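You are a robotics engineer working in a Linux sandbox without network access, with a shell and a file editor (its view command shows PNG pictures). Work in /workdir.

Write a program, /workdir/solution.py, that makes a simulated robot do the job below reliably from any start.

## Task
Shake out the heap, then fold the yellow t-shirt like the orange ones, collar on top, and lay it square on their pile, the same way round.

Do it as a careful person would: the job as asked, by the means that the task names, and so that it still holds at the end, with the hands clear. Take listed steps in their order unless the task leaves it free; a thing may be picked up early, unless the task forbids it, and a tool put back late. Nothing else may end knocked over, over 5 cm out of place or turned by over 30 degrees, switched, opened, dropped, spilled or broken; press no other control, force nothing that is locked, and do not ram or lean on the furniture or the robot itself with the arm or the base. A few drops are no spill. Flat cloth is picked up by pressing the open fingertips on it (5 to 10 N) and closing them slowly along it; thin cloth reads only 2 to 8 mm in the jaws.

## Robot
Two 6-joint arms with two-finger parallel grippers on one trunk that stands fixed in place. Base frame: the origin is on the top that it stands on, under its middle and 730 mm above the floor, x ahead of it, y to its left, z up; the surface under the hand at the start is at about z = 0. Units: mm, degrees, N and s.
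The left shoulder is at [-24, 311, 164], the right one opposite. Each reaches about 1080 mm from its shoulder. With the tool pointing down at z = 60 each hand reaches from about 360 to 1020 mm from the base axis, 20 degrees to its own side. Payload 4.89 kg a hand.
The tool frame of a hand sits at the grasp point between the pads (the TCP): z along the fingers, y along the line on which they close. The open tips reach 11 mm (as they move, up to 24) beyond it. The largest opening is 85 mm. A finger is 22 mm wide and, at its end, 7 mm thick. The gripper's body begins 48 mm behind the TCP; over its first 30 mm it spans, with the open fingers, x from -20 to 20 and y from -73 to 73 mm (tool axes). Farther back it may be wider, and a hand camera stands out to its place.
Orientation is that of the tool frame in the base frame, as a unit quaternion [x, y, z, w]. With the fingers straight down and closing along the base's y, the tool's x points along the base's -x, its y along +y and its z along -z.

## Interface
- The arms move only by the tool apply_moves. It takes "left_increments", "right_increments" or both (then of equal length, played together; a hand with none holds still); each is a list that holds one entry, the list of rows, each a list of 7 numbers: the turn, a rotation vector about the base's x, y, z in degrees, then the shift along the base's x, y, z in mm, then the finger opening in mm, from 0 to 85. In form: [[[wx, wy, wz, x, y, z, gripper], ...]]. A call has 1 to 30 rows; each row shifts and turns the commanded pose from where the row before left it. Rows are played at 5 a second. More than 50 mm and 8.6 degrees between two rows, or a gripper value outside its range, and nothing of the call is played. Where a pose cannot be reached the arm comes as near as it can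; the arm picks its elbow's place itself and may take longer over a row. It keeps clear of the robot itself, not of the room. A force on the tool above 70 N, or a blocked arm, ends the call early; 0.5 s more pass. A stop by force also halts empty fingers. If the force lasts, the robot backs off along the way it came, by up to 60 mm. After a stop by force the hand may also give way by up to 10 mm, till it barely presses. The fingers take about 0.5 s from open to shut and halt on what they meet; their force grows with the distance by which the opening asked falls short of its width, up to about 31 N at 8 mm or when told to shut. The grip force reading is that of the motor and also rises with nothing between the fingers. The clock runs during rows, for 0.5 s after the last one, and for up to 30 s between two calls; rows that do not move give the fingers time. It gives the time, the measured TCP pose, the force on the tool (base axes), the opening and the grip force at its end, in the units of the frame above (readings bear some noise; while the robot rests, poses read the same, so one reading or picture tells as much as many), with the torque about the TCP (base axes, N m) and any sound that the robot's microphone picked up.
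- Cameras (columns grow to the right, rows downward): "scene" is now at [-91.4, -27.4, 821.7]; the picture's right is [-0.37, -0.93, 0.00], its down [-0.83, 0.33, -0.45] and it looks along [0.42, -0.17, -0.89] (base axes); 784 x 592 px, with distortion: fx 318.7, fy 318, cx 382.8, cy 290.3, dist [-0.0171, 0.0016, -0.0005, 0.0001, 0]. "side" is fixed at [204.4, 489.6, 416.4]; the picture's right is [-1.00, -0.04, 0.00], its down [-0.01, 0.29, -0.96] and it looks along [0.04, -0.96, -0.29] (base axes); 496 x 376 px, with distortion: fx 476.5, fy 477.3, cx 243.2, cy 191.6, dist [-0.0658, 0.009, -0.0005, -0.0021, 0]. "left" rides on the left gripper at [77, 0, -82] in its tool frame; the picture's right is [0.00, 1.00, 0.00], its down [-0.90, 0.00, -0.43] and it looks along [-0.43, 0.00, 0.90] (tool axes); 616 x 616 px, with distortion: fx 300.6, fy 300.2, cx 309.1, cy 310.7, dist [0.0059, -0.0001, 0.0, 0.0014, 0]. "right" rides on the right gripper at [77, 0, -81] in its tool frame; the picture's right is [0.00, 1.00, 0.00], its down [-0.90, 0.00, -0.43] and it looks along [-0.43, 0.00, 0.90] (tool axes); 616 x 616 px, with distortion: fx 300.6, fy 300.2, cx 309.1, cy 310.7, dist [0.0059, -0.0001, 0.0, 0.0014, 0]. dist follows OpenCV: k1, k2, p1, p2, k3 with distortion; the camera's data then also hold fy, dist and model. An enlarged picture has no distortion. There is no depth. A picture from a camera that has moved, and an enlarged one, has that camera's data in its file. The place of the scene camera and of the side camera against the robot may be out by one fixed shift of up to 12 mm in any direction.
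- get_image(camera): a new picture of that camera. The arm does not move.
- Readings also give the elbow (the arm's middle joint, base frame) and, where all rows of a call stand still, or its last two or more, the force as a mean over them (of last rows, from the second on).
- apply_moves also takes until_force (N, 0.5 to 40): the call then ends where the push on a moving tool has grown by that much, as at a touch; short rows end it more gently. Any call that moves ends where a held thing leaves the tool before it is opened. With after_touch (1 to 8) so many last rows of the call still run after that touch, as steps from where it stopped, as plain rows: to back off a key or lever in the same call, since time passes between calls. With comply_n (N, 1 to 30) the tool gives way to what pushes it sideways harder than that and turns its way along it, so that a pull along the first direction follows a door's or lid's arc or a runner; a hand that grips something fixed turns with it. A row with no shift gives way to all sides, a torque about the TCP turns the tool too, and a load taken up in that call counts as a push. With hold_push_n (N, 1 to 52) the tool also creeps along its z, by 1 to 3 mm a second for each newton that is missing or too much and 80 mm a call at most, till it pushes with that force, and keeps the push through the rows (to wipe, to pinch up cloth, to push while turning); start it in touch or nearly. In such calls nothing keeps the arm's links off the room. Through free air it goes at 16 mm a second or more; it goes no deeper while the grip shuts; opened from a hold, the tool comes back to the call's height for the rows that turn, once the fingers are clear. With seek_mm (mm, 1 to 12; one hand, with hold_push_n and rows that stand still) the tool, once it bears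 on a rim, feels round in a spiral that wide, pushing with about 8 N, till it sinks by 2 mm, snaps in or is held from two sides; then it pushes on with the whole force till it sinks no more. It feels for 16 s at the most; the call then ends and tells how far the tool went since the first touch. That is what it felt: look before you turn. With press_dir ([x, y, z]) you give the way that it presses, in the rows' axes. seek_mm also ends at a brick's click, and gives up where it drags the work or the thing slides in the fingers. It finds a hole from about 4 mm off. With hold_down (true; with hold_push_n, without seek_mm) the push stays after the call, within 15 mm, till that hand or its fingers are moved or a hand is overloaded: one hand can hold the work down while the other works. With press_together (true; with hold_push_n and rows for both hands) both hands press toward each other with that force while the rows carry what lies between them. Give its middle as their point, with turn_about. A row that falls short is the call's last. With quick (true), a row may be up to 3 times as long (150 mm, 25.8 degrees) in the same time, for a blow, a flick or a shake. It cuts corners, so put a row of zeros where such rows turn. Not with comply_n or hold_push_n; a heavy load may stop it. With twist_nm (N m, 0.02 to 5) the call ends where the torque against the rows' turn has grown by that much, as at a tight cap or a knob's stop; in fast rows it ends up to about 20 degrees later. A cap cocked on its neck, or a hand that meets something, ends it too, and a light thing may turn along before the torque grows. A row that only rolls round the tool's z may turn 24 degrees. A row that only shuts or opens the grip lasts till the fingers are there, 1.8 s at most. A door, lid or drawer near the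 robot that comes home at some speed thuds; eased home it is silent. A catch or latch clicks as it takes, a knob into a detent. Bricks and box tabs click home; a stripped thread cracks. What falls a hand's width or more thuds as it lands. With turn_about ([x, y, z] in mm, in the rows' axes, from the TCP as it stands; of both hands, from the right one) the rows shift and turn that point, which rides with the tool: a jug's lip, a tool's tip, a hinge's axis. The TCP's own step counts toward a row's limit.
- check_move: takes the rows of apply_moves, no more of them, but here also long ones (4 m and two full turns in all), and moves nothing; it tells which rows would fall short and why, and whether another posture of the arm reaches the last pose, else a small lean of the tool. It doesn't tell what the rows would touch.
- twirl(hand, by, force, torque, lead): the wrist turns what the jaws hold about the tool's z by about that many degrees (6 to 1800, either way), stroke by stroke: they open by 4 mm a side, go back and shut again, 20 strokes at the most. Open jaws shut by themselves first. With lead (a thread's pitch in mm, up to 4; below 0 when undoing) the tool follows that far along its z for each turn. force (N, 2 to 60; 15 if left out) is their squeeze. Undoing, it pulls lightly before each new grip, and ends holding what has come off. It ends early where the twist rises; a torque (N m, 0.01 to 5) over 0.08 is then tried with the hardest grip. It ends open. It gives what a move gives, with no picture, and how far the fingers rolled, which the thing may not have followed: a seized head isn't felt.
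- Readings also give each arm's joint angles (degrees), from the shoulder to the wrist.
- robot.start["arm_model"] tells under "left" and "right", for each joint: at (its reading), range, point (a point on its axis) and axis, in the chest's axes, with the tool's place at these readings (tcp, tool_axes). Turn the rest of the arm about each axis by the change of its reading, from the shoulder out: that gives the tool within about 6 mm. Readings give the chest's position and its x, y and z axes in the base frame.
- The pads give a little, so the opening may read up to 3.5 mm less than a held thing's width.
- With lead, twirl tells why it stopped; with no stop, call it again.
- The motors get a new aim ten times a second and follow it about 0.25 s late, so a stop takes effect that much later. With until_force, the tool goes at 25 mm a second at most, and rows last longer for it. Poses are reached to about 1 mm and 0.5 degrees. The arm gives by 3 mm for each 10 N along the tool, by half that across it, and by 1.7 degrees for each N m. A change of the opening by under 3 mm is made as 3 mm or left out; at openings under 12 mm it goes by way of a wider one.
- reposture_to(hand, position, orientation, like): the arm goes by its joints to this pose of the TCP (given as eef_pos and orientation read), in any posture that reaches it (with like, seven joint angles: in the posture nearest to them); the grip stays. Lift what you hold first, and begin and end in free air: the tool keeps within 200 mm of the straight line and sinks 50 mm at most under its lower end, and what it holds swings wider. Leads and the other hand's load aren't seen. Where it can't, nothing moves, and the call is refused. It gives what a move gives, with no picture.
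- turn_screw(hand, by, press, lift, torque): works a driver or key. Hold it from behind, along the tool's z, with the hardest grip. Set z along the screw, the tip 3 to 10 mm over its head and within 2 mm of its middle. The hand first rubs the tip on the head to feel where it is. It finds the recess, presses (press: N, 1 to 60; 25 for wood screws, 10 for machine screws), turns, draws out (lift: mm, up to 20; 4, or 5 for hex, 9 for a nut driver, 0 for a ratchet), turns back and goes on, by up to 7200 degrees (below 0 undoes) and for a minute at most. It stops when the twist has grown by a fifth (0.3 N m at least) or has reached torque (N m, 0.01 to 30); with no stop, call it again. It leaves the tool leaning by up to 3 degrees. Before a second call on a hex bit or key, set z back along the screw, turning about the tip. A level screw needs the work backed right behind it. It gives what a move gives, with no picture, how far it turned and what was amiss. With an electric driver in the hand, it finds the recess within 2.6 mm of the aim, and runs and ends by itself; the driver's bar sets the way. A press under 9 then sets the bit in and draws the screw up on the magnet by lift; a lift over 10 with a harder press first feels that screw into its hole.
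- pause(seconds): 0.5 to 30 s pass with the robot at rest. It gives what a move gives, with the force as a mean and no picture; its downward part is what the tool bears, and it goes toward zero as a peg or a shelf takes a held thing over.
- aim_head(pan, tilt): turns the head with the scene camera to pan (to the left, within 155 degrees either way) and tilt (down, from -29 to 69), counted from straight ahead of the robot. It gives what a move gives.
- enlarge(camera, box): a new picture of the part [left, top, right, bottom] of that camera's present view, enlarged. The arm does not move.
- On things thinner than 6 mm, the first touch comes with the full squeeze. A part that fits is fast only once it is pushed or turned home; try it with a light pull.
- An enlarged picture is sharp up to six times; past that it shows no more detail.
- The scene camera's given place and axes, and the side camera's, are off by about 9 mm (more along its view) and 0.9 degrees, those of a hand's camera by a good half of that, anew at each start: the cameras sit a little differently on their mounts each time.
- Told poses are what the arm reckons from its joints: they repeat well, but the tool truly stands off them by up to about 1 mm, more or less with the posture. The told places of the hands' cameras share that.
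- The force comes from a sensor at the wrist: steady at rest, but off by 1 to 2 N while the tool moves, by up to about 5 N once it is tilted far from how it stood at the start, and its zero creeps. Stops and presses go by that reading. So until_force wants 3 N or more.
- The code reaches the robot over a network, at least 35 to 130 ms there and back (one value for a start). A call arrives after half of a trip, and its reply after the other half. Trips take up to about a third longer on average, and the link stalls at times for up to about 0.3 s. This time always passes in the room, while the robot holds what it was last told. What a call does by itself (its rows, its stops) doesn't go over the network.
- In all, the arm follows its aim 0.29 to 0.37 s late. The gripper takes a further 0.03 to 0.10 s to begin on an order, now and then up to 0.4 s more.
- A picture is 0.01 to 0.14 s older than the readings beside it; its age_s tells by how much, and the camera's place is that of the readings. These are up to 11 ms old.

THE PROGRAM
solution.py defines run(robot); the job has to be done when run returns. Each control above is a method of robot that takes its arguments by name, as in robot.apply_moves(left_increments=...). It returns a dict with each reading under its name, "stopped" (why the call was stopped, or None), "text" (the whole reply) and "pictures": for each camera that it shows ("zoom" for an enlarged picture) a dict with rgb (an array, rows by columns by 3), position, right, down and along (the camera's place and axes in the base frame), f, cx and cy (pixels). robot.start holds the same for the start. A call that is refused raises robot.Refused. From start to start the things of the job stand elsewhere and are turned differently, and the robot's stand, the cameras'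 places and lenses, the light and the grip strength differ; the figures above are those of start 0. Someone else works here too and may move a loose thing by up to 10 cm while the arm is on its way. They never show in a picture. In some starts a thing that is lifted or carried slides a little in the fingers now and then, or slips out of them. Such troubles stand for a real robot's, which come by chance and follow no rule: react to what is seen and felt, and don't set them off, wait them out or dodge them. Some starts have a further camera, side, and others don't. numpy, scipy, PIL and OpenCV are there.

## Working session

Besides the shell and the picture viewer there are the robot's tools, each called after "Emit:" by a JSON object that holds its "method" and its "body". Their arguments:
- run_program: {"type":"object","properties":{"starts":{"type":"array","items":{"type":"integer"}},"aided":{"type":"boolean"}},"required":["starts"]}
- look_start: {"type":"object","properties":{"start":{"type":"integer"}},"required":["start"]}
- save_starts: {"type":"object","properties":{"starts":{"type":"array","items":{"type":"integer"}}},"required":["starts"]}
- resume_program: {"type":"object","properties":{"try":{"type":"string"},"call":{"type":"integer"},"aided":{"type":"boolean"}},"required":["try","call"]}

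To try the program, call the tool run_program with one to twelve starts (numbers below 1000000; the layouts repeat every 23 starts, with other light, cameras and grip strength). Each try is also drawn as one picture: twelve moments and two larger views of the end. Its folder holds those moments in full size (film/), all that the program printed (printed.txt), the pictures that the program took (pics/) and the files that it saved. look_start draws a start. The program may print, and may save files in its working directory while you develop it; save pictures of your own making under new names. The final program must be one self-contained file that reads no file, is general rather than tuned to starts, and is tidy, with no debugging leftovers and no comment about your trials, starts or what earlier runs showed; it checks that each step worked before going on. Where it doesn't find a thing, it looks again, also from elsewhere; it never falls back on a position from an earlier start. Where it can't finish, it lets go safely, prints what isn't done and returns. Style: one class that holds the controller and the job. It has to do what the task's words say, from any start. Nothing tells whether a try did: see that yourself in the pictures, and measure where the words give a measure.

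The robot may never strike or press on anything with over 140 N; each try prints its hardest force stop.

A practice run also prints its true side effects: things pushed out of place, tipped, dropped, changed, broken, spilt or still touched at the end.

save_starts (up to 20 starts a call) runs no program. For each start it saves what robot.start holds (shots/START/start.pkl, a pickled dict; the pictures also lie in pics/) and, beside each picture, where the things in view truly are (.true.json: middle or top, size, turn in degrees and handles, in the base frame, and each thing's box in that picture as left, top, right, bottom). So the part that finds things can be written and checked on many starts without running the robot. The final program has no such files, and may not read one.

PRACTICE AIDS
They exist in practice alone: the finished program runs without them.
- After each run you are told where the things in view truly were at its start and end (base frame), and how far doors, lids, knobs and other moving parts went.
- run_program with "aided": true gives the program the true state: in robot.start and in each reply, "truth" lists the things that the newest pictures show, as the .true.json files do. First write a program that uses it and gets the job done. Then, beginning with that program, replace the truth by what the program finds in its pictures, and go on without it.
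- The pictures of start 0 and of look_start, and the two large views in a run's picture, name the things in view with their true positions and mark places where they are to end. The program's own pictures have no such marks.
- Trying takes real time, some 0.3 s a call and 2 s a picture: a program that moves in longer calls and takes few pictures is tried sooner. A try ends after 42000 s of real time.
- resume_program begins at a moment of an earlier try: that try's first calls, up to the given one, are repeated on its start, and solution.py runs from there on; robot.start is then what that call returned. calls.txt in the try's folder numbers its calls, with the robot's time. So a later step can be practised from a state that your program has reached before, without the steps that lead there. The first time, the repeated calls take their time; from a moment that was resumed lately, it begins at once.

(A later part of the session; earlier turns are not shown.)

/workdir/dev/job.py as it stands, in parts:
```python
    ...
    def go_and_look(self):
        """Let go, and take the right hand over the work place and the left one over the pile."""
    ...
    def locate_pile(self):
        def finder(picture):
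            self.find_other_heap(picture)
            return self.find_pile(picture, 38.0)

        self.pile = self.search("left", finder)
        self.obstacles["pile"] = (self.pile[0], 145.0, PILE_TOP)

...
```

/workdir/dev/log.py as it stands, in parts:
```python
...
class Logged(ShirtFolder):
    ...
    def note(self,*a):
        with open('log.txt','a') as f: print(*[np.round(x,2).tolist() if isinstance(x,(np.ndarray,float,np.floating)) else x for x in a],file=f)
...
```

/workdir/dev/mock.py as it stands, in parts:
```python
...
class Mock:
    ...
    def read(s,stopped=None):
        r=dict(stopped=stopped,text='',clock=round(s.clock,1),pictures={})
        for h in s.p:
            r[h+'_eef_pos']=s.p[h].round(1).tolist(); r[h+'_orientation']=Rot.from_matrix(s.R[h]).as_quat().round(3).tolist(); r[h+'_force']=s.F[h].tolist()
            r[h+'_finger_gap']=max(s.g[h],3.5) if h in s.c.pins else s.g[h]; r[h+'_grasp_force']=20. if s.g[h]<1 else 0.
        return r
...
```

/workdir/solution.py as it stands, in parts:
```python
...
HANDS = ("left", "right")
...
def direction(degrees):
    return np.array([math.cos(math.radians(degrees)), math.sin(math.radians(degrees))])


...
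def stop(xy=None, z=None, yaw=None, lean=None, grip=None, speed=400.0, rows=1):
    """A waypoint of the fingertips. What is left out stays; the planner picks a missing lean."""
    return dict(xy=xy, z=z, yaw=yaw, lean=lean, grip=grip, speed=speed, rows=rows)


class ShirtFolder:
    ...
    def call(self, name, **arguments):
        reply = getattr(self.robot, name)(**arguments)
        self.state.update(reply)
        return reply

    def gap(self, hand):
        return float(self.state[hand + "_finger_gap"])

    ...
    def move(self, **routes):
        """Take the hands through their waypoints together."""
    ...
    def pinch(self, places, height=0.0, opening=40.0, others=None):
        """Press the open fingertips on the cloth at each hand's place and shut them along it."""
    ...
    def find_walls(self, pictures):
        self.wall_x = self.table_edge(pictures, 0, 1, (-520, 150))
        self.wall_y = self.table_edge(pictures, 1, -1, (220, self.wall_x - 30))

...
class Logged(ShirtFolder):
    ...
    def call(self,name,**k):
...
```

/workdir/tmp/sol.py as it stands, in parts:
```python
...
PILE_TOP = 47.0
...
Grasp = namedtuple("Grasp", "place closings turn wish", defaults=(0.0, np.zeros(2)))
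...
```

```bash
cd /workdir && cat dev/survey.py dev/match.py dev/log.py dev/e4.py dev/ids.py dev/build.py dev/m.sh
```

```text
    # ---------------------------------------------------------------- the room

    def table_edge(self, pictures, axis, sign, across):
        """Where the wood ends and a wall begins, along a base axis."""
        scores = []
        for picture in pictures:
            logs, known = self.top_view(picture)
            hue = 2.5 * logs[..., 1] - 1.5 * logs[..., 0] - logs[..., 2]
            lane = (self.map_xy[..., 1 - axis] > across[0]) & (self.map_xy[..., 1 - axis] < across[1])
            hue = np.where(known & lane & (hue < 0.4), hue, np.nan)
            step = np.roll(hue, 6 * sign, axis) - np.roll(hue, -6 * sign, axis)
            line = np.roll(logs[..., 1], -5 * sign, axis) - logs[..., 1]
            scores.append(np.clip(step, -0.2, 0.2) + 0.15 * np.clip(line, 0, 0.4))
        scores = np.concatenate(scores, 1 - axis)
        profile = np.nansum(scores, 1 - axis) / np.maximum(np.isfinite(scores).sum(1 - axis), 60)
        places = self.map_xy[:, 0, 0] if axis == 0 else self.map_xy[0, :, 1]
        profile[sign * places < 400] = 0
        if profile.max() < 0.06:
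            raise Trouble("the edge of the table is not in view")
        near = (np.abs(places - places[profile.argmax()]) < 20) & (profile > 0.6 * profile.max())
        return float(np.average(places[near], weights=profile[near]))

    def find_walls(self, pictures):
        self.wall_x = self.table_edge(pictures, 0, 1, (-520, 150))
        self.wall_y = self.table_edge(pictures, 1, -1, (220, self.wall_x - 30))

    def find_pile(self, picture, height):
        """Middle, heading of the collar end and size (length, width) of the top orange shirt."""
        colours = self.colours(picture, height)
        orange = self.morph(colours["orange"], cv2.MORPH_OPEN, 7)
        pile = self.hull(self.largest(self.morph(orange, cv2.MORPH_CLOSE, 9)))
        inside = self.morph(pile, cv2.MORPH_ERODE, 21)
        sun, hills = colours["white"] & inside, colours["green"] & inside
        hidden = self.morph(pile, cv2.MORPH_DILATE, 5) & ~colours["known"]
        if pile.sum() * MAP_STEP ** 2 < 25000 or min(sun.sum(), hills.sum()) < 50 or hidden.sum() > 30:
            raise Trouble("the pile is not in full view")
        collar = heading(self.map_xy[sun].mean(0) - self.map_xy[hills].mean(0))
        return self.fit_box(pile, collar)

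    def fit_box(self, mask, guess):
        """Middle, heading and size of the rectangle that fits a mask's straight sides best."""
        edge = self.outline(mask)
        best = None
        for angle in guess + np.arange(-15, 15.1, 0.5):
            frame = np.stack([direction(angle), direction(angle + 90)])
            local = edge @ frame.T
            low, high = np.percentile(local, [2, 98], axis=0)
            middle, sides, error = (low + high) / 2, np.zeros((2, 2)), 0.0
            for axis in (0, 1):
                straight = np.abs(local[:, 1 - axis] - middle[1 - axis]) < 0.4 * (high - low)[1 - axis]
                for end, half in enumerate((local[:, axis] < middle[axis], local[:, axis] >= middle[axis])):
                    values = np.append(local[straight & half, axis], (low, high)[end][axis])
                    sides[end, axis] = np.median(values)
                    error += np.abs(values - sides[end, axis]).mean()
            if best is None or error < best[0]:
                best = error, sides.mean(0) @ frame, float(wrap(angle)), sides[1] - sides[0]
        return best[1:]

    def find_other_heap(self, picture):
        blue = self.largest(self.morph(self.colours(picture, 20.0)["blue"] & (self.map_xy[..., 1] < self.wall_y + 1200),
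                                       cv2.MORPH_OPEN, 7))
        if blue.sum() * MAP_STEP ** 2 > 8000:
            middle, radius = cv2.minEnclosingCircle(self.outline(blue).astype(np.float32))
            self.obstacles["other heap"] = (np.array(middle), 0.9 * radius, 125.0)

    # ---------------------------------------------------------------- the shirt's pattern

    @staticmethod
    def frame(origin, angle):
        """Origin and the rows across, along of a shirt whose collar points to this heading."""
        return np.asarray(origin, float), np.stack([direction(angle - 90), direction(angle)])

    @staticmethod
    def pattern_outline(spacing=6.0):
        """Points round the flat shirt and their outward normals."""
        corners = np.vstack([PATTERN, PATTERN[-2:0:-1] * [-1, 1]])
        points, normals = [], []
        for a, b in zip(corners, np.roll(corners, -1, 0)):
            count = round(np.linalg.norm(b - a) / spacing)
            points.extend(a + np.outer((np.arange(count) + 0.5) / count, b - a))
            normals.extend([unit([b[1] - a[1], a[0] - b[0]])] * count)
        return np.array(points), np.array(normals)

    @staticmethod
    def kinks(line, span):
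        """Corners of a closed line and the directions in which they point."""
        back, ahead = unit(np.roll(line, span, 0) - line), unit(np.roll(line, -span, 0) - line)
        sharp = (back * ahead).sum(1)
        peaks = (sharp > -0.75) & (sharp == ndimage.maximum_filter1d(sharp, span + 3, mode="wrap"))
        return line[peaks], -unit(back + ahead)[peaks]

    def match_pattern(self, mask):
        """Where the flat shirt's outline runs along most of the outline that is seen."""
        inside = mask.astype(np.uint8)
        distance = MAP_STEP * (cv2.distanceTransform(1 - inside, cv2.DIST_L2, 5) - cv2.distanceTransform(inside, cv2.DIST_L2, 5))
        distance = cv2.GaussianBlur(distance, (0, 0), 1.2)
        slope = -unit(np.stack(np.gradient(distance), -1)) @ [1, 1j]
        outline, normals = self.pattern_outline()
        points, facing = outline @ [1, 1j], normals @ [1, 1j]
        own, own_way = (a @ [1, 1j] for a in self.kinks(outline, 4))
        seen, seen_way = (a @ [1, 1j] for a in self.kinks(self.outline(mask), 11))
        if not len(seen):
            return None
        turn = (seen_way[:, None, None] / own_way[:, None] * np.exp([-0.2j, 0.2j])).reshape(-1, 1)
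        pivot = np.repeat(seen, 2 * len(own))[:, None]
        local = points - np.tile(np.repeat(own, 2), len(seen))[:, None]
        for width, reach in ((14, 110), (12, 160), (12, 250), (10, 600), (8, 600), (7, 600), (7, 600)):
            arm = turn * local
            cells = np.rint(self.to_map(np.stack([(pivot + arm).real, (pivot + arm).imag], -1))).astype(int)
            cells = np.clip(cells[..., 1], 0, MAP_SHAPE[0] - 1), np.clip(cells[..., 0], 0, MAP_SHAPE[1] - 1)
            error, normal = distance[cells], turn * facing
            fits = ((slope[cells] * normal.conj()).real > 0.85) * np.exp(-(error / width) ** 2) * (np.abs(local) < reach)
            rates = np.stack([normal.real, normal.imag, (1j * arm * normal.conj()).real / 100], -1)
            weighted = np.swapaxes(rates * fits[..., None], 1, 2)
            step = -np.linalg.solve(weighted @ rates + 0.3 * np.eye(3), weighted @ error[..., None])
            pivot, turn = pivot + step[:, 0] + 1j * step[:, 1], turn * np.exp(0.01j * step[:, 2])
        origin = pivot + turn * (local[:, :1] - points[0])
        cloth = (self.map_xy[::8, ::8][mask[::8, ::8]] @ [1, 1j] - origin) / turn
        across, along = np.abs(cloth.real), cloth.imag
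        covered = ((along > -10) & (along < 495 - 0.5 * np.maximum(across - 70, 0))
                   & (across < np.where(along > 260, 285, 185))).mean(1)
        scores = 6 * fits @ np.where(outline[:, 1] > 255, 1.3, 0.7) + 500 * (covered - 1)
        best = scores.argmax()
        return dict(frame=self.frame([origin[best, 0].real, origin[best, 0].imag], np.angle(turn[best, 0], deg=True) + 90),
                    score=scores[best], points=outline, fits=fits[best] > 0.3)

    @staticmethod
    def agreement(match, low, high):
        """The share of the pattern's outline within a box that is seen in its place."""
        low, high = np.minimum(low, high), np.maximum(low, high)
        return match["fits"][((match["points"] >= low) & (match["points"] <= high)).all(1)].mean()

    def find_tips(self, mask):
        """Points of the outline that stick out: (place, way out, the share of a disc round it that is cloth)."""
        disc = cv2.getStructuringElement(cv2.MORPH_ELLIPSE, (31, 31)).astype(np.float32)
        edge, cloth = self.outline(mask), self.map_xy[mask]
        cols, rows = np.rint(self.to_map(edge)).astype(int).T
        fills = cv2.filter2D(mask.astype(np.float32), -1, disc / disc.sum())[rows, cols]
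        fills = ndimage.gaussian_filter1d(fills, 1.5, mode="wrap")
        peaks = (fills < 0.39) & (fills == ndimage.minimum_filter1d(fills, 31, mode="wrap"))
        return [(tip, unit(tip - cloth[np.linalg.norm(cloth - tip, axis=1) < 45].mean(0)), fill)
                for tip, fill in zip(edge[peaks], fills[peaks])]

    def find_corners(self, mask, match):
        """Hem corners and sleeve tips that stick out near their places: (kind, side) -> (tip, way out, how sure)."""
        origin, axes = match["frame"]
        tips, found = self.find_tips(mask), {}
        for kind, (place, way) in CORNERS.items():
            for side in (-1, 1):
                local = place * [side, 1]
                expected, outward = origin + local @ axes, unit(np.multiply(way, [side, 1]) @ axes)
                for tip, out, _ in tips:
                    miss = np.linalg.norm(tip - expected)
                    was_held = any(np.linalg.norm(tip - spot) < 60 for spot in self.let_go_at)
                    sure = max(self.agreement(match, local - 90, local + 90), 0.9 * was_held) - miss / 200
                    sure -= 0.3 * (1 - out @ outward)
                    if miss < 130 and sure > found.get((kind, side), (0, 0, 0.15))[2]:
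                        found[kind, side] = tip, out, sure
        return found

import time, traceback
class Logged(ShirtFolder):
    release_gap=34.; side_tolerance=28.; box_tolerance=45.; half_inset=16.; half_opening=40.
    stack_inset=24.; stack_closing=90.; stack_tilt=30.; stack_opening=40.; final_tilt=55.; time_limit=190.
    upright=0.0; side_path=((540,545,1,dict(speed=300)),(540,530,1,dict(rows=3)),(135,250,0.75,dict(speed=330)))
    def note(self,*a):
        with open('log.txt','a') as f: print(*[np.round(x,2).tolist() if isinstance(x,(np.ndarray,float,np.floating)) else x for x in a],file=f)
    n=0
    def call(self,name,**k):
        t=time.time(); r=super().call(name,**k); self.n+=1
        o={a:b for a,b in k.items() if 'increments' not in a and a!='quick'}
        rows=[len(b[0]) for a,b in k.items() if 'increments' in a][:1]
        text=[l for l in r.get('text','').split('\n') if l and not l.startswith(('left_','right_','clock','chest','head pan','truth'))]
        self.note(f"#{self.n} t={r.get('clock')} real={time.time()-t:.0f} {name} {rows} {o}", 'STOP '+str(r['stopped']) if r.get('stopped') else '', ' | '.join(text)[:400] if name=='apply_moves' else '')
        if name=='apply_moves':
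            for h in HANDS:
                if h+'_increments' in k: self.note('     ',h,self.pose(h).round().astype(int).tolist(),'F',self.force(h),'gap',self.gap(h))
        return r
    def check_gaps(self,hand,gaps,rows):
        if gaps.min()<5:
            i=gaps.argmin(); k=int(np.argmin([p[i].min() for p in self.parts])); name=(['joint','wallx','wally','table','self','mast']+list(self.obstacles)+['arm'])[k]; j=int(self.parts[k][i].argmin())
            self.note('      tight',hand,round(float(gaps.min())),name,divmod(j,18) if name=='arm' else divmod(j,10) if name=='self' else j,'row',int(i),'of',len(rows),rows[i].round().astype(int).tolist())
        super().check_gaps(hand,gaps,rows)
    plans=[]
    def plan(self,routes):
        p=super().plan(routes); self.plans.append({h:(p[h][:,:6] if h in p else self.pose(h)[None]).round(1).tolist() for h in HANDS}); return p
    def match_pattern(self,mask):
        m=super().match_pattern(mask)
        if m: self.note('match',round(m['score']),m['frame'][0].round(),round(heading(m['frame'][1][1]),1),{k:(v[0].round().tolist(),round(float(v[2]),2)) for k,v in self.find_corners(mask,m).items()})
        return m
    def choose_pair(self,mask,match):
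        p=super().choose_pair(mask,match); self.note('pair',p and p[0]); return p
    def pinch(self,grasps,*a,**k):
        self.note('pinch',{h:g.place.round().tolist() for h,g in grasps.items()}); super().pinch(grasps,*a,**k)
    def hang(self,*a):
        r=super().hang(*a); self.note('span',r[0]); return r
for _n in ('take_by_ends','lay_flat','lay_by_side','fold_near_side','fold_in_half','stack','set_down'):
    def _w(self,*a,_n=_n): self.note('==',_n,self.state['clock']); return getattr(ShirtFolder,_n)(self,*a)
    setattr(Logged,_n,_w)

class Exp(Logged):
    def pic(self,c): return self.call('get_image',camera=c)['pictures'][c]
    def locate_pile(self):
        super().locate_pile(); self.note('pile',*self.pile)
    def shake_and_string_out(self):
        r=super().shake_and_string_out(); self.note('trailing',*r); return r
    def play(self,inc,**o):
        r=super().play(inc,**o)
        if 'until_force' in o: self.pic('scene')
        return r
    def withdrawal(self,hand):
        return super().withdrawal(hand)
    def go_and_look(self):
        if self.folds>=2 and self.holds('left') and self.holds('right'):
            for c in ('left','right','scene'): self.pic(c)
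        super().go_and_look()

def run(robot):
    f=Exp(robot); sid=start_id(robot.start); f.note('START',sid)
    for k,v in VARIANTS.get(sid,{}).items(): setattr(f,k,v)
    try:
        f.call('aim_head',pan=-20,tilt=55)
        f.job(); f.pic('left'); f.pic('right'); print('done',f.folds,f.state['clock'])
    except Exception as e:
        f.note(traceback.format_exc()); print('FAIL',f.state.get('clock'),repr(e)[:100])
    f.pic('scene')
    import json; json.dump(f.plans,open('plans.json','w')); f.plans.clear()
VARIANTS={}
IDS={0: (388.5, 381.1, 319), 1: (387.7, 350.8, 352), 2: (561.1, 366.7, 396), 3: (385.8, 510.5, 357), 4: (386.6, 340.1, 380), 5: (475.2, 357.1, 326), 6: (388.0, 424.3, 412), 7: (558.3, 405.9, 362), 8: (560.0, 379.4, 317), 9: (560.8, 485.1, 315), 10: (474.3, 414.7, 347), 11: (473.6, 468.6, 319), 12: (560.7, 330.0, 349), 13: (474.5, 461.6, 317), 14: (386.4, 329.0, 326), 15: (561.0, 474.0, 315), 16: (388.6, 340.4, 380), 17: (474.7, 381.3, 352), 18: (387.2, 309.4, 333), 19: (474.6, 337.3, 370), 20: (385.3, 453.9, 375), 21: (470.9, 440.0, 356), 22: (557.0, 455.9, 315), 23: (474.0, 334.5, 384), 24: (388.2, 374.9, 364), 25: (559.4, 346.2, 344)}
def start_id(st):
    k=(st["left_eef_pos"][0],st["right_eef_pos"][0],round(st["pictures"]["scene"]["f"]))
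    return min(IDS,key=lambda i:sum(abs(a-b) for a,b in zip(IDS[i],k)))
import sys
parts=sys.argv[2:]
open(sys.argv[1],'w').write(''.join(open(f'/workdir/dev/{p}.py').read() for p in parts))
#!/bin/bash
# usage: m.sh EXP starts...
cd /workdir; e=$1; shift
python3 dev/build.py tmp/sol.py head ctl survey match job log ids $e && echo "$@" | tr ' ' '\n' | OMP_NUM_THREADS=1 OPENBLAS_NUM_THREADS=1 xargs -P2 -I{} python3 dev/runmock.py tmp/sol.py {}
```

```bash
cd /workdir && cat dev/job.py
```

```text
    # ---------------------------------------------------------------- looking

    def withdrawal(self, hand):
        """Waypoints that open a hand and draw it back and up from where it is."""
        pose = self.pose(hand)
        if pose[2] > 200 and self.grip[hand] > 0:
            return [stop(lean=pose[4:6])] * 3
        back = pose[:3] - 35 * self.axes(pose)[:, 2]
        return [stop(lean=pose[4:6], grip=max(self.grip[hand], self.release_gap)), stop(back[:2], back[2] + 8, lean=pose[4:6]),
                stop(z=max(back[2] + 60, 140), speed=550)]

    def go_and_look(self):
        """Let go, and take the right hand over the work place and the left one over the pile."""
        views = {"left": stop((self.wall_x - 345, self.wall_y + 840), 430, 0, grip=85, speed=650, wish=(-5, 0)),
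                 "right": stop((self.wall_x - 250, self.wall_y + 420), 450, 0, grip=85, speed=650, wish=(0, 0))}
        busy = any(self.pose(h)[2] < 200 or self.grip[h] == 0 for h in HANDS)
        try:
            self.move(**{h: self.withdrawal(h) * busy + [views[h]] for h in HANDS})
        except NoWay:
            self.travel({h: self.withdrawal(h) for h in HANDS})
            self.travel({h: [views[h]] for h in HANDS})

    def search(self, hand, finder):
        """What a finder makes of a hand's picture; if nothing, it looks again from other places."""
        start = self.pose(hand)
        inward = 1 if hand == "right" else -1
        for shift in (None, (-50, 70 * inward, 60), (-70, -70 * inward, 60), (30, 0, 80)):
            try:
                if shift:
                    self.move(**{hand: [stop(start[:2] + shift[:2], start[2] + shift[2], wish=(shift[0] / 5, 0))]})
                return finder(self.photograph(hand))
            except Trouble as trouble:
                reason = trouble
        raise reason

    def find_shirt(self, picture):
        colours = self.colours(picture, (4.0, 5.0, 8.0, 14.0)[self.folds])
        mask = self.shirt_mask(colours)
        unseen = ~colours["known"] & self.on_table(4)
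        if (self.morph(mask, cv2.MORPH_DILATE, 5) & unseen).sum() > 60:
            raise Trouble("the yellow shirt is not in full view")
        return mask, (colours["green"] | colours["white"]) & self.morph(mask, cv2.MORPH_ERODE, 7)

    def locate_pile(self):
        def finder(picture):
            self.find_other_heap(picture)
            return self.find_pile(picture, 38.0)

        self.pile = self.search("left", finder)
        self.obstacles["pile"] = (self.pile[0], 145.0, PILE_TOP)

    # ---------------------------------------------------------------- shaking out

    def carry(self, path):
        """Both hands along (left place, right place, turn so far, options of the waypoint)."""
        routes = {}
        for index, hand in enumerate(HANDS):
            yaw = self.pose(hand)[3]
            routes[hand] = [stop(point[index][:2], point[index][2],
                                 np.clip(yaw + point[2], min(yaw, -125), max(yaw, 125)), **point[3]) for point in path]
        self.move(**routes)
        self.check_hold(*HANDS)

    def hand_line(self):
        """Middle, heading and length of the line from the right hand to the left one."""
        left, right = self.pose("left")[:2], self.pose("right")[:2]
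        return (left + right) / 2, heading(left - right), np.linalg.norm(left - right)

    def line_point(self, middle, line, span, z, **options):
        """A waypoint for both hands, level and along a heading."""
        half = span / 2 * direction(line)
        return [*(middle + half), z], [*(middle - half), z], wrap(line - self.hand_line()[1]), options

    def lift_path(self, middle, line, z, slack):
        """Waypoints that lift both hands and swing their line round to a heading."""
        start, first, span = self.hand_line()
        turn = wrap(line - first)
        steps = np.linspace(0, 1, 2 + int(abs(turn) / 30))
        return [self.line_point(start + part * (middle - start), first + part * turn, span - slack,
                                100 + math.sqrt(part) * (z - 100), speed=500) for part in steps]

    def choose_tip(self, mask, match):
        """The grasp for the right hand alone: a corner that lies free, best a sleeve."""
        middle = self.map_xy[mask].mean(0)
        options = [(tip, out, 3 * fill - np.linalg.norm(tip - middle) / 400) for tip, out, fill in self.find_tips(mask)]
        if match and match["score"] > 400:
            options += [(tip, out, -sure - 0.2 * (kind == "sleeve"))
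                        for (kind, _), (tip, out, sure) in self.find_corners(mask, match).items()]
        grasps = [(cost + 0.6 * any(np.linalg.norm(tip - spot) < 60 for spot in self.let_go_at), self.corner_grasp(tip, out))
                  for tip, out, cost in options] + [(3.0, Grasp(middle, (0, 90)))]
        return min(grasps, key=lambda option: option[0] + 0.1 * self.chance.random()
                   + self.pinch_poses({"right": option[1]}, 0.0, alone=True)[1] / 3000)[1]

    @staticmethod
    def corner_grasp(tip, out, turn=0.0):
        return Grasp(tip - INSET * out, (heading(out) + 90, heading(out)), turn)

    def shake_and_string_out(self):
        """Shake the shirt in the right hand and lay it in a line; return its far tip, way out and length."""
        lane, end = self.wall_x - 135, self.wall_y + 120
        route = [stop(z=170), stop((lane - 70, end + 350), 590, speed=550)]
        route += [stop(z=z, speed=700) for z in (590, 480, 480, 590, 590, 480, 480, 590)]
        route += [stop((lane - 10, end + 540), 585, speed=450), stop(rows=2), stop((lane, end + 440), 470),
                  stop((lane, end + 70), 70, speed=450), stop((lane, end), 30, speed=350)]
        aside = stop((self.wall_x - 330, self.wall_y + 1030), 430, 0, speed=600)
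        watch = stop((self.wall_x - 230, end + 480), 400, 0, grip=85, speed=600)
        self.move(right=route, left=[aside] * (len(route) - 2) + [watch])
        self.check_hold("right")
        mask = self.shirt_mask(self.colours(self.photograph("left"), 6.0))
        here = self.pose("right")[:2]
        tips = self.find_tips(mask)
        if not tips:
            raise Trouble("no corner of the shirt sticks out")
        tip, out, _ = max(tips, key=lambda found: np.linalg.norm(found[0] - here))
        return tip, out, np.linalg.norm(tip - here)

    def take_by_ends(self, mask, match):
        """Get the two hands on corners that lie far apart."""
        grasp = self.choose_tip(mask, match)
        self.let_go_at = []
        for _ in range(3):
            self.pinch({"right": grasp}, clearance=150.0)
            tip, out, length = self.shake_and_string_out()
            grasp = self.corner_grasp(tip, out)
            if length > 400:
                self.pinch({"left": grasp})
                return
            self.move(right=self.withdrawal("right"), left=[stop((self.wall_x - 330, self.wall_y + 1030), 430)])
        raise Trouble("the shirt stays tangled")

    def choose_pair(self, mask, match):
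        """The kinds and grasps of two neighbouring corners for both hands, if there are any."""
        corners = self.find_corners(mask, match) if match and match["score"] > 400 else {}
        best, least = None, 4.5
        for left, right in itertools.permutations(corners, 2):
            (left_tip, left_out, left_sure), (right_tip, right_out, right_sure) = corners[left], corners[right]
            turn = wrap(85 - heading(left_tip - right_tip))
            diagonal = left[0] != right[0] and left[1] != right[1]
            if diagonal or abs(turn) > 125 or np.linalg.norm(left_tip - right_tip) < 200:
                continue
            grasps = {"left": self.corner_grasp(left_tip, left_out, turn),
                      "right": self.corner_grasp(right_tip, right_out, turn)}
            cost = (DETOURS[left[0], right[0]] + 2 - left_sure - right_sure + self.pinch_poses(grasps, 0.0)[1] / 3000
                    + self.mishaps.get((left[0], right[0]), 0))
            if cost < least:
                best, least = ((left[0], right[0]), grasps), cost
        return best

    def hang(self, height, shake):
        """Lift the shirt with both hands, pull it taut between them and shake it; return their span."""
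        middle = np.array([self.wall_x - 250, self.wall_y + 420])
        self.carry(self.lift_path(middle, 90.0, height, 15.0))
        rows = np.zeros((20, 7))
        for _ in range(2):
            rows[:, 4] = min(5.0, (600 - self.hand_line()[2]) / 40)
            if self.play({"left": rows, "right": -rows}, until_force=3.5) or self.hand_line()[2] > 590:
                break
        self.check_hold(*HANDS)
        span = self.hand_line()[2] - 12
        jerks = (0, -90, -90, 0, 0) * shake
        return span, [self.line_point(middle, 90.0, span, height + dz, speed=700) for dz in jerks]

    def lay_flat(self, span, path, height):
        """Draw the hanging shirt out over the table, away from the robot."""
        y, near, far = self.wall_y + 410, max(self.wall_x - 440, 180), self.wall_x - 80
        self.carry(path + [self.line_point(np.array([x, y]), 90.0, span, z, speed=speed, rows=rows) for x, z, speed, rows in (
            (near, height, 350, 1), (near, height - 20, 350, 2), (far - 60, 80, 400, 1), (far, 22, 300, 1))])
        self.let_go_at = [self.pose(h)[:2] for h in HANDS]

    # ---------------------------------------------------------------- folding

    def half_width(self):
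        """From the shirt's middle line to where its sides are folded."""
        return float(np.clip(self.pile[2][1] / 2 + 4, 98, 112))

    def hem_place(self, centre):
        """The hem's y that puts the shirt, with its middle line at this x, as far left as the things allow."""
        points = self.pattern_outline()[0]
        points = points[points[:, 0] < self.half_width()] + [centre, 0]
        middle, angle, _ = self.pile
        for y in np.arange(self.wall_y + 330, self.wall_y + 110, -10):
            local = np.abs((points + [0, y] - middle) @ np.stack([direction(angle), direction(angle + 90)], 1))
            other = self.obstacles.get("other heap", ([np.inf, 0], 0))
            if not (local < [155, 135]).all(1).any() and np.linalg.norm(points + [0, y] - other[0], axis=1).min() > other[1] + 70:
                break
        return y

    def lay_by_side(self, span, path):
        """Lay the shirt that hangs by one side with its collar to the left, and fold that side back over it."""
        half, crease = self.half_width(), self.wall_x - 65
        flaps = np.array([SIDE_HOLD[h][0] - half for h in HANDS])
        length = math.sqrt(span ** 2 - (flaps[0] - flaps[1]) ** 2)
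        ys = self.hem_place(crease - half) + np.mean([SIDE_HOLD[h][1] for h in HANDS]) + np.array([0.5, -0.5]) * length
        flat = np.stack([crease + flaps, ys], 1)
        line = heading(flat[0] - flat[1])
        ahead, turn = direction((line - 90) * (1 - self.upright)), wrap(line - self.hand_line()[1])
        lead = (flat - flat.mean(0)) @ ahead
        for back, z, steep, options in self.side_path:
            places = flat - np.outer(back + steep * lead, ahead)
            places[:, 0] = np.maximum(places[:, 0], 150)
            path = path + [(*np.column_stack([places, z + (0.75 + steep / 4) * lead]), turn, options)]
        creases = crease + self.lay_shift
        for xs, zs in ((creases - 12, flaps + 12), (creases - flaps + 4, (14, 14))):
            path.append((*np.stack([xs, ys, zs], 1), turn, dict(speed=260)))
        self.folds, self.let_go_at = 1, []
        self.carry(path)

    def shake_out(self, mask, match):
        """One step from any state toward the shirt lying smooth with its far side folded in."""
        pair = self.choose_pair(mask, match)
        smooth = pair is not None and match["score"] > 520 and self.folds > 0
        self.folds, kinds = 0, None
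        if pair is None:
            self.take_by_ends(mask, match)
        else:
            kinds, grasps = pair
            self.mishaps[kinds] = self.mishaps.get(kinds, 0) + 0.6
            self.pinch(grasps)
        height = 420.0 if kinds in (None, ("sleeve", "sleeve")) else 545.0
        span, path = self.hang(height, 0 if smooth else 1)
        if kinds == ("sleeve", "hem") and 285 < span < 385:
            self.lay_by_side(span, path)
            self.mishaps.clear()
        else:
            self.lay_flat(span, path, height)

    def far_edge(self, mask, match):
        """The folded far side: its distance from the middle line at the hem, its slope, and how crooked it is."""
        origin, axes = match["frame"]
        local = (self.outline(mask) - origin) @ axes.T
        u, v = local[(local[:, 0] > 40) & (local[:, 1] > 30) & (local[:, 1] < 420)].T
        if len(v) < 100:
            return 0.0, 0.0, np.inf
        slope, offset = np.polyfit(v, u, 1)
        return offset, slope, np.abs(u - offset - slope * v).max()

    def lies_side_folded(self, mask, motif, match):
        """Whether the shirt lies smooth on its front, with only its far side folded in, and folded well."""
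        if not match or match["score"] < 420 or match["frame"][1][1, 1] < 0.9:
            return False
        offset, slope, crooked = self.far_edge(mask, match)
        corners = self.find_corners(mask, match)
        free = min(corners.get((kind, -1), (0, 0, 0))[2] for kind in CORNERS)
        collar = self.agreement(match, (-150, 430), (70, 500))
        errors = offset + slope * np.array([SIDE_HOLD[h][1] for h in HANDS]) - self.half_width() + 4
        self.note("side fold", offset, slope * 100, crooked, errors, free, collar, int(motif.sum()))
        return motif.sum() < 25 and crooked < 14 and free > 0.4 and collar > 0.4 and np.abs(errors).max() < self.side_tolerance

    def fold_over(self, grasps, point, forward, heights, opening=OPENING, slack=12.0):
        """Pinch with both hands and turn the cloth over the line through a point."""
        self.pinch(grasps, heights[0], opening)
        places = np.array([grasps[h].place for h in HANDS])
        reach = (point - places) @ forward
        top = np.column_stack([places + np.outer(reach - slack / 2, forward), 0.9 * reach + 8])
        end = np.column_stack([places + np.outer(2 * reach - slack, forward), [heights[1]] * 2])
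        self.folds += 1
        self.carry([(*top, 0.0, dict(speed=280)), (*end, 0.0, dict(speed=260, wish=-55 * forward))])

    def fold_near_side(self, mask, match):
        origin, axes = match["frame"]
        offset, slope, _ = self.far_edge(mask, match)
        along = unit(np.array([slope, 1.0]) @ axes)
        forward = -left_of(along)
        corners, grasps = self.find_corners(mask, match), {}
        for hand, kind in zip(HANDS, ("sleeve", "hem")):
            tip, out, _ = corners[kind, -1]
            grasps[hand] = Grasp(tip - INSET * out, (heading(along), heading(out)))
        self.fold_over(grasps, origin + offset * axes[0] - (2 * self.half_width() - 4) * forward, forward, (0.0, 20.0))

    def folded_box(self, mask, length):
        """Middle, heading and size of the folded shirt, if it is a rectangle as wide as the pile and about so long."""
        middle, angle, size = self.fit_box(mask, 90.0)
        local = np.abs((self.outline(mask) - middle) @ np.stack([direction(angle), direction(angle + 90)], 1))
        jutting = (local - size / 2).max(0)
        self.note("box", middle, angle, size, jutting)
        if (np.abs(size - [length, 2 * self.half_width() - 4]) < self.box_tolerance).all() and (jutting < self.box_tolerance).all():
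            return middle, angle, size
        return None

    def end_grasps(self, box, end, inset, closings, turn=0.0, wish=np.zeros(2)):
        """Grasps at the two corners of one end of the folded shirt; the left hand takes the far one."""
        middle, angle, (length, width) = box
        place = middle + end * (length / 2 - inset) * direction(angle)
        return {hand: Grasp(place + side * (width / 2 - 28) * direction(angle - 90), closings, turn, wish)
                for hand, side in zip(HANDS, (1, -1))}

    def fold_in_half(self, box):
        middle, angle, _ = box
        grasps = self.end_grasps(box, -1, self.half_inset, (angle + 90, angle - 45, angle + 45, angle))
        self.fold_over(grasps, middle - 3 * direction(angle), direction(angle), (4.0, 30.0), self.half_opening)

    # ---------------------------------------------------------------- stacking

    def stack(self, box):
        """Lift the folded shirt by its open end, turn it and lay it on the pile, collar up."""
        self.locate_pile()
        middle, angle, _ = self.pile
        along, length, inset = direction(box[1]), box[2][0], self.stack_inset
        turn = wrap(angle + 180 - box[1])
        grasps = self.end_grasps(box, 1, inset, (box[1] + self.stack_closing,), turn, -self.stack_tilt * along)
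        self.pinch(grasps, 12.0, self.stack_opening, wait=7)
        ahead, span, depth = direction(angle), self.hand_line()[2], length - inset
        end = middle + (length / 2 - inset - 8) * ahead
        start = end - (depth + 20) * ahead
        top = PILE_TOP + depth + 25
        above = self.hand_line()[0] - 90 * along
        path = self.lift_path(above + [-60, 30], angle + 90, top, 0.0)
        path += [self.line_point(start, angle + 90, span, top, speed=300), self.line_point(start, angle + 90, span, top - 10, rows=3),
                 self.line_point(end - 40 * ahead, angle + 90, span, PILE_TOP + 70, speed=220, wish=-35 * ahead),
                 self.line_point(end, angle + 90, span, PILE_TOP + 24, speed=150, wish=-self.final_tilt * ahead)]
        self.carry(path)

    # ---------------------------------------------------------------- the job

    def set_down(self):
        """Bring whatever the hands still hold down to the table."""
        held = [h for h in HANDS if self.holds(h) and self.pose(h)[2] > 120]
        if len(held) == 2:
            self.lay_flat(self.hand_line()[2], [], min(self.pose("left")[2], 420))
        elif held:
            hand, other = held[0], HANDS[held[0] == "left"]
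            self.move(**{other: self.withdrawal(other) + [stop((self.wall_x - 300, self.wall_y + (1030, 150)[hand == "left"]), 430)]})
            self.move(**{hand: [stop((self.wall_x - 200, self.wall_y + 520)), stop((self.wall_x - 160, self.wall_y + 360), 40)]})

    def next_step(self):
        """Look at the shirt and do what it needs next; tell whether the job is done."""
        self.go_and_look()
        if self.pile is None:
            self.locate_pile()
        mask, motif = self.search("right", self.find_shirt)
        box = self.folded_box(mask, LENGTH / 2) if self.folds == 3 else None
        if box:
            self.stack(box)
            return True
        box = self.folded_box(mask, LENGTH - 10) if self.folds >= 2 else None
        if box:
            self.folds = 2
            self.fold_in_half(box)
            return False
        match = self.match_pattern(mask)
        if self.folds >= 1 and self.lies_side_folded(mask, motif, match):
            self.folds = 1
            self.fold_near_side(mask, match)
        else:
            self.shake_out(mask, match)
        return False

    def job(self):
        self.find_walls([self.robot.start["pictures"][h] for h in HANDS])
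        while self.state["clock"] < self.time_limit:
            try:
                if self.next_step():
                    break
            except Trouble as trouble:
                self.note("TROUBLE", str(trouble))
                try:
                    self.set_down()
                except Trouble as trouble:
                    self.note("TROUBLE in set_down", str(trouble))
        self.go_and_look()
```

```bash
cd /workdir && cat > dev/e5.py <<'EOF'

def run(robot):
    f=Logged(robot)
    try:
        f.find_walls([robot.start["pictures"][h] for h in HANDS])
        f.go_and_look(); f.locate_pile(); f.note(*f.pile)
        middle,angle,size=f.pile; f.obstacles.pop('pile')
        g=Grasp(middle+(size[0]/2-25)*direction(angle)+70*direction(angle-90),(angle+90,))
        try: f.pinch({'left':g},PILE_TOP-4,wait=6)
        except Trouble as t: f.note('T',str(t))
        f.call('get_image',camera='left')
        f.move(left=[stop(z=150,speed=200)])
        f.call('get_image',camera='scene'); f.call('get_image',camera='left')
        print(f.gap('left'))
    except Exception as e:
        f.note(traceback.format_exc()); print('FAIL',repr(e)[:100])
EOF
python3 dev/build.py solution.py head ctl survey match job log e5 && python3 -c "import ast;ast.parse(open('solution.py').read())" && cat shots/0/pics/*scene.true.json | head -60
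```

```text
{"time_s": 0.0, "things": [{"name": "yellow t-shirt", "centre": [283.0, -137.0, 35.0], "corners": [[183.0, -109.0, 6.0], [218.0, -234.0, 10.0], [368.0, -175.0, 10.0], [351.0, -28.0, 4.0]], "top_z": 128.0, "own_corners": [[288.0, -56.0, 2.0], [306.0, -132.0, 1.0], [185.0, -153.0, 1.0], [356.0, -76.0, 3.0]], "lies_open": 0.17, "neck": [230.0, -228.0, 2.0], "box": [328, 264, 414, 331]}, {"name": "folded orange t-shirt", "centre": [248.0, 127.0, 37.0], "size": [215.0, 244.0, 21.0], "yaw": -88.0, "tilt": 0, "foot_top_z": [27.0, 47.0], "box": [234, 293, 328, 393]}, {"name": "folded orange t-shirt", "centre": [246.0, 119.0, 16.0], "size": [215.0, 244.0, 21.0], "yaw": -90.0, "tilt": 0, "foot_top_z": [4.0, 28.0], "box": [259, 297, 332, 395]}, {"name": "laundry board", "centre": [247.0, 120.0, 3.0], "size": [250.0, 300.0, 6.0], "yaw": -89.0, "tilt": 0, "foot_top_z": [0.0, 6.0], "box": [230, 280, 350, 417]}]}
```

Emit:
{"method": "run_program", "body": {"starts": [0]}}

```text
start 0: the program ran to its end; ended at 8 s after 6 calls; force stops 0; side effects: none; picture: runs/007_start0/film.png
truly, at the start (base frame, mm): yellow t-shirt middle [283.0, -137.0, 35.0], its own corners (two of the hem, then the upper outer ends) [[288.0, -56.0, 2.0], [306.0, -132.0, 1.0], [185.0, -153.0, 1.0], [356.0, -76.0, 3.0]], the middle of its top edge [230.0, -228.0, 2.0], 17% lying open; folded orange t-shirt middle [248.0, 127.0, 37.0], turned -88.0 degrees; folded orange t-shirt middle [246.0, 119.0, 16.0], turned -90.0 degrees; laundry board middle [247.0, 120.0, 3.0], turned -89.0 degrees
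truly, at the end (base frame, mm): yellow t-shirt middle [283.0, -137.0, 35.0], its own corners (two of the hem, then the upper outer ends) [[288.0, -56.0, 2.0], [306.0, -132.0, 1.0], [185.0, -153.0, 1.0], [356.0, -76.0, 3.0]], the middle of its top edge [230.0, -228.0, 2.0], 17% lying open; folded orange t-shirt middle [245.0, 136.0, 37.0], turned -86.0 degrees; folded orange t-shirt middle [246.0, 127.0, 16.0], turned -89.0 degrees; laundry board middle [247.0, 120.0, 3.0], turned -89.0 degrees; blue shorts middle [502.0, 333.0, 33.0], its own corners (two of the hem, then the upper outer ends) [[554.0, 324.0, 1.0], [549.0, 441.0, 1.0], [441.0, 456.0, 3.0], [414.0, 306.0, 3.0]], the middle of its top edge [485.0, 411.0, 1.0], 18% lying open
FAIL Trouble('a move ended early: stopped in row 3 (left hand): the held thing left the tool; the command
```

```bash
cd /workdir && cat runs/007_start0/log.txt; ls runs/007_start0/pics
```

```text
#1 t=1.2 real=3 apply_moves [2] {}  left joints allow a turn about the tool's z of: [190.0, -150.0] | right joints allow a turn about the tool's z of: [160.0, -180.0]
      left [300, 192, 430, 0, 0, 0] F [-0.4, 0.8, -0.4] gap 85.1
      right [396, -228, 450, 0, 0, 0] F [0.7, -0.2, -0.2] gap 85.1
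#2 t=None real=1 get_image [] {'camera': 'left'}  
[240.81, 118.76] 2.62 [220.74, 201.25]
pinch {'left': [329.0, 53.0]}
#3 t=3.1 real=5 apply_moves [5] {}  left joints allow a turn about the tool's z of: [210.0, -130.0]
      left [329, 54, 46, 3, 0, 1] F [-0.6, 0.7, 0.9] gap 39.9
#4 t=6.8 real=22 apply_moves [13] {'hold_push_n': 7.0}  left joints allow a turn about the tool's z of: [210.0, -130.0]
      left [331, 53, 43, 3, 0, 0] F [1.7, 0.8, 6.1] gap 0.0
T the left hand holds no cloth
#5 t=None real=2 get_image [] {'camera': 'left'}  
#6 t=8.0 real=7 apply_moves [3] {} STOP stopped in row 3 (left hand): the held thing left the tool; the commanded pose is now the measured one left joints allow a turn about the tool's z of: [210.0, -130.0] | stopped in row 3 (left hand): the held thing left the tool; the commanded pose is now the measured one
      left [330, 53, 115, 3, 0, 0] F [0.1, 0.9, -0.3] gap 0.0
Traceback (most recent call last):
  File "solution.py", line 1030, in run
    f.move(left=[stop(z=150,speed=200)])
    ~~~~~~^^^^^^^^^^^^^^^^^^^^^^^^^^^^^^
  File "solution.py", line 279, in move
    raise Trouble(f"a move ended early: {stopped or 'out of reach'}")
<run_path>.Trouble: a move ended early: stopped in row 3 (left hand): the held thing left the tool; the commanded pose is now the measured one

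000_left.json
000_left.png
000_right.json
000_right.png
000_scene.json
000_scene.png
000_side.json
000_side.png
002_left.json
002_left.png
006_left.json
006_left.png
```

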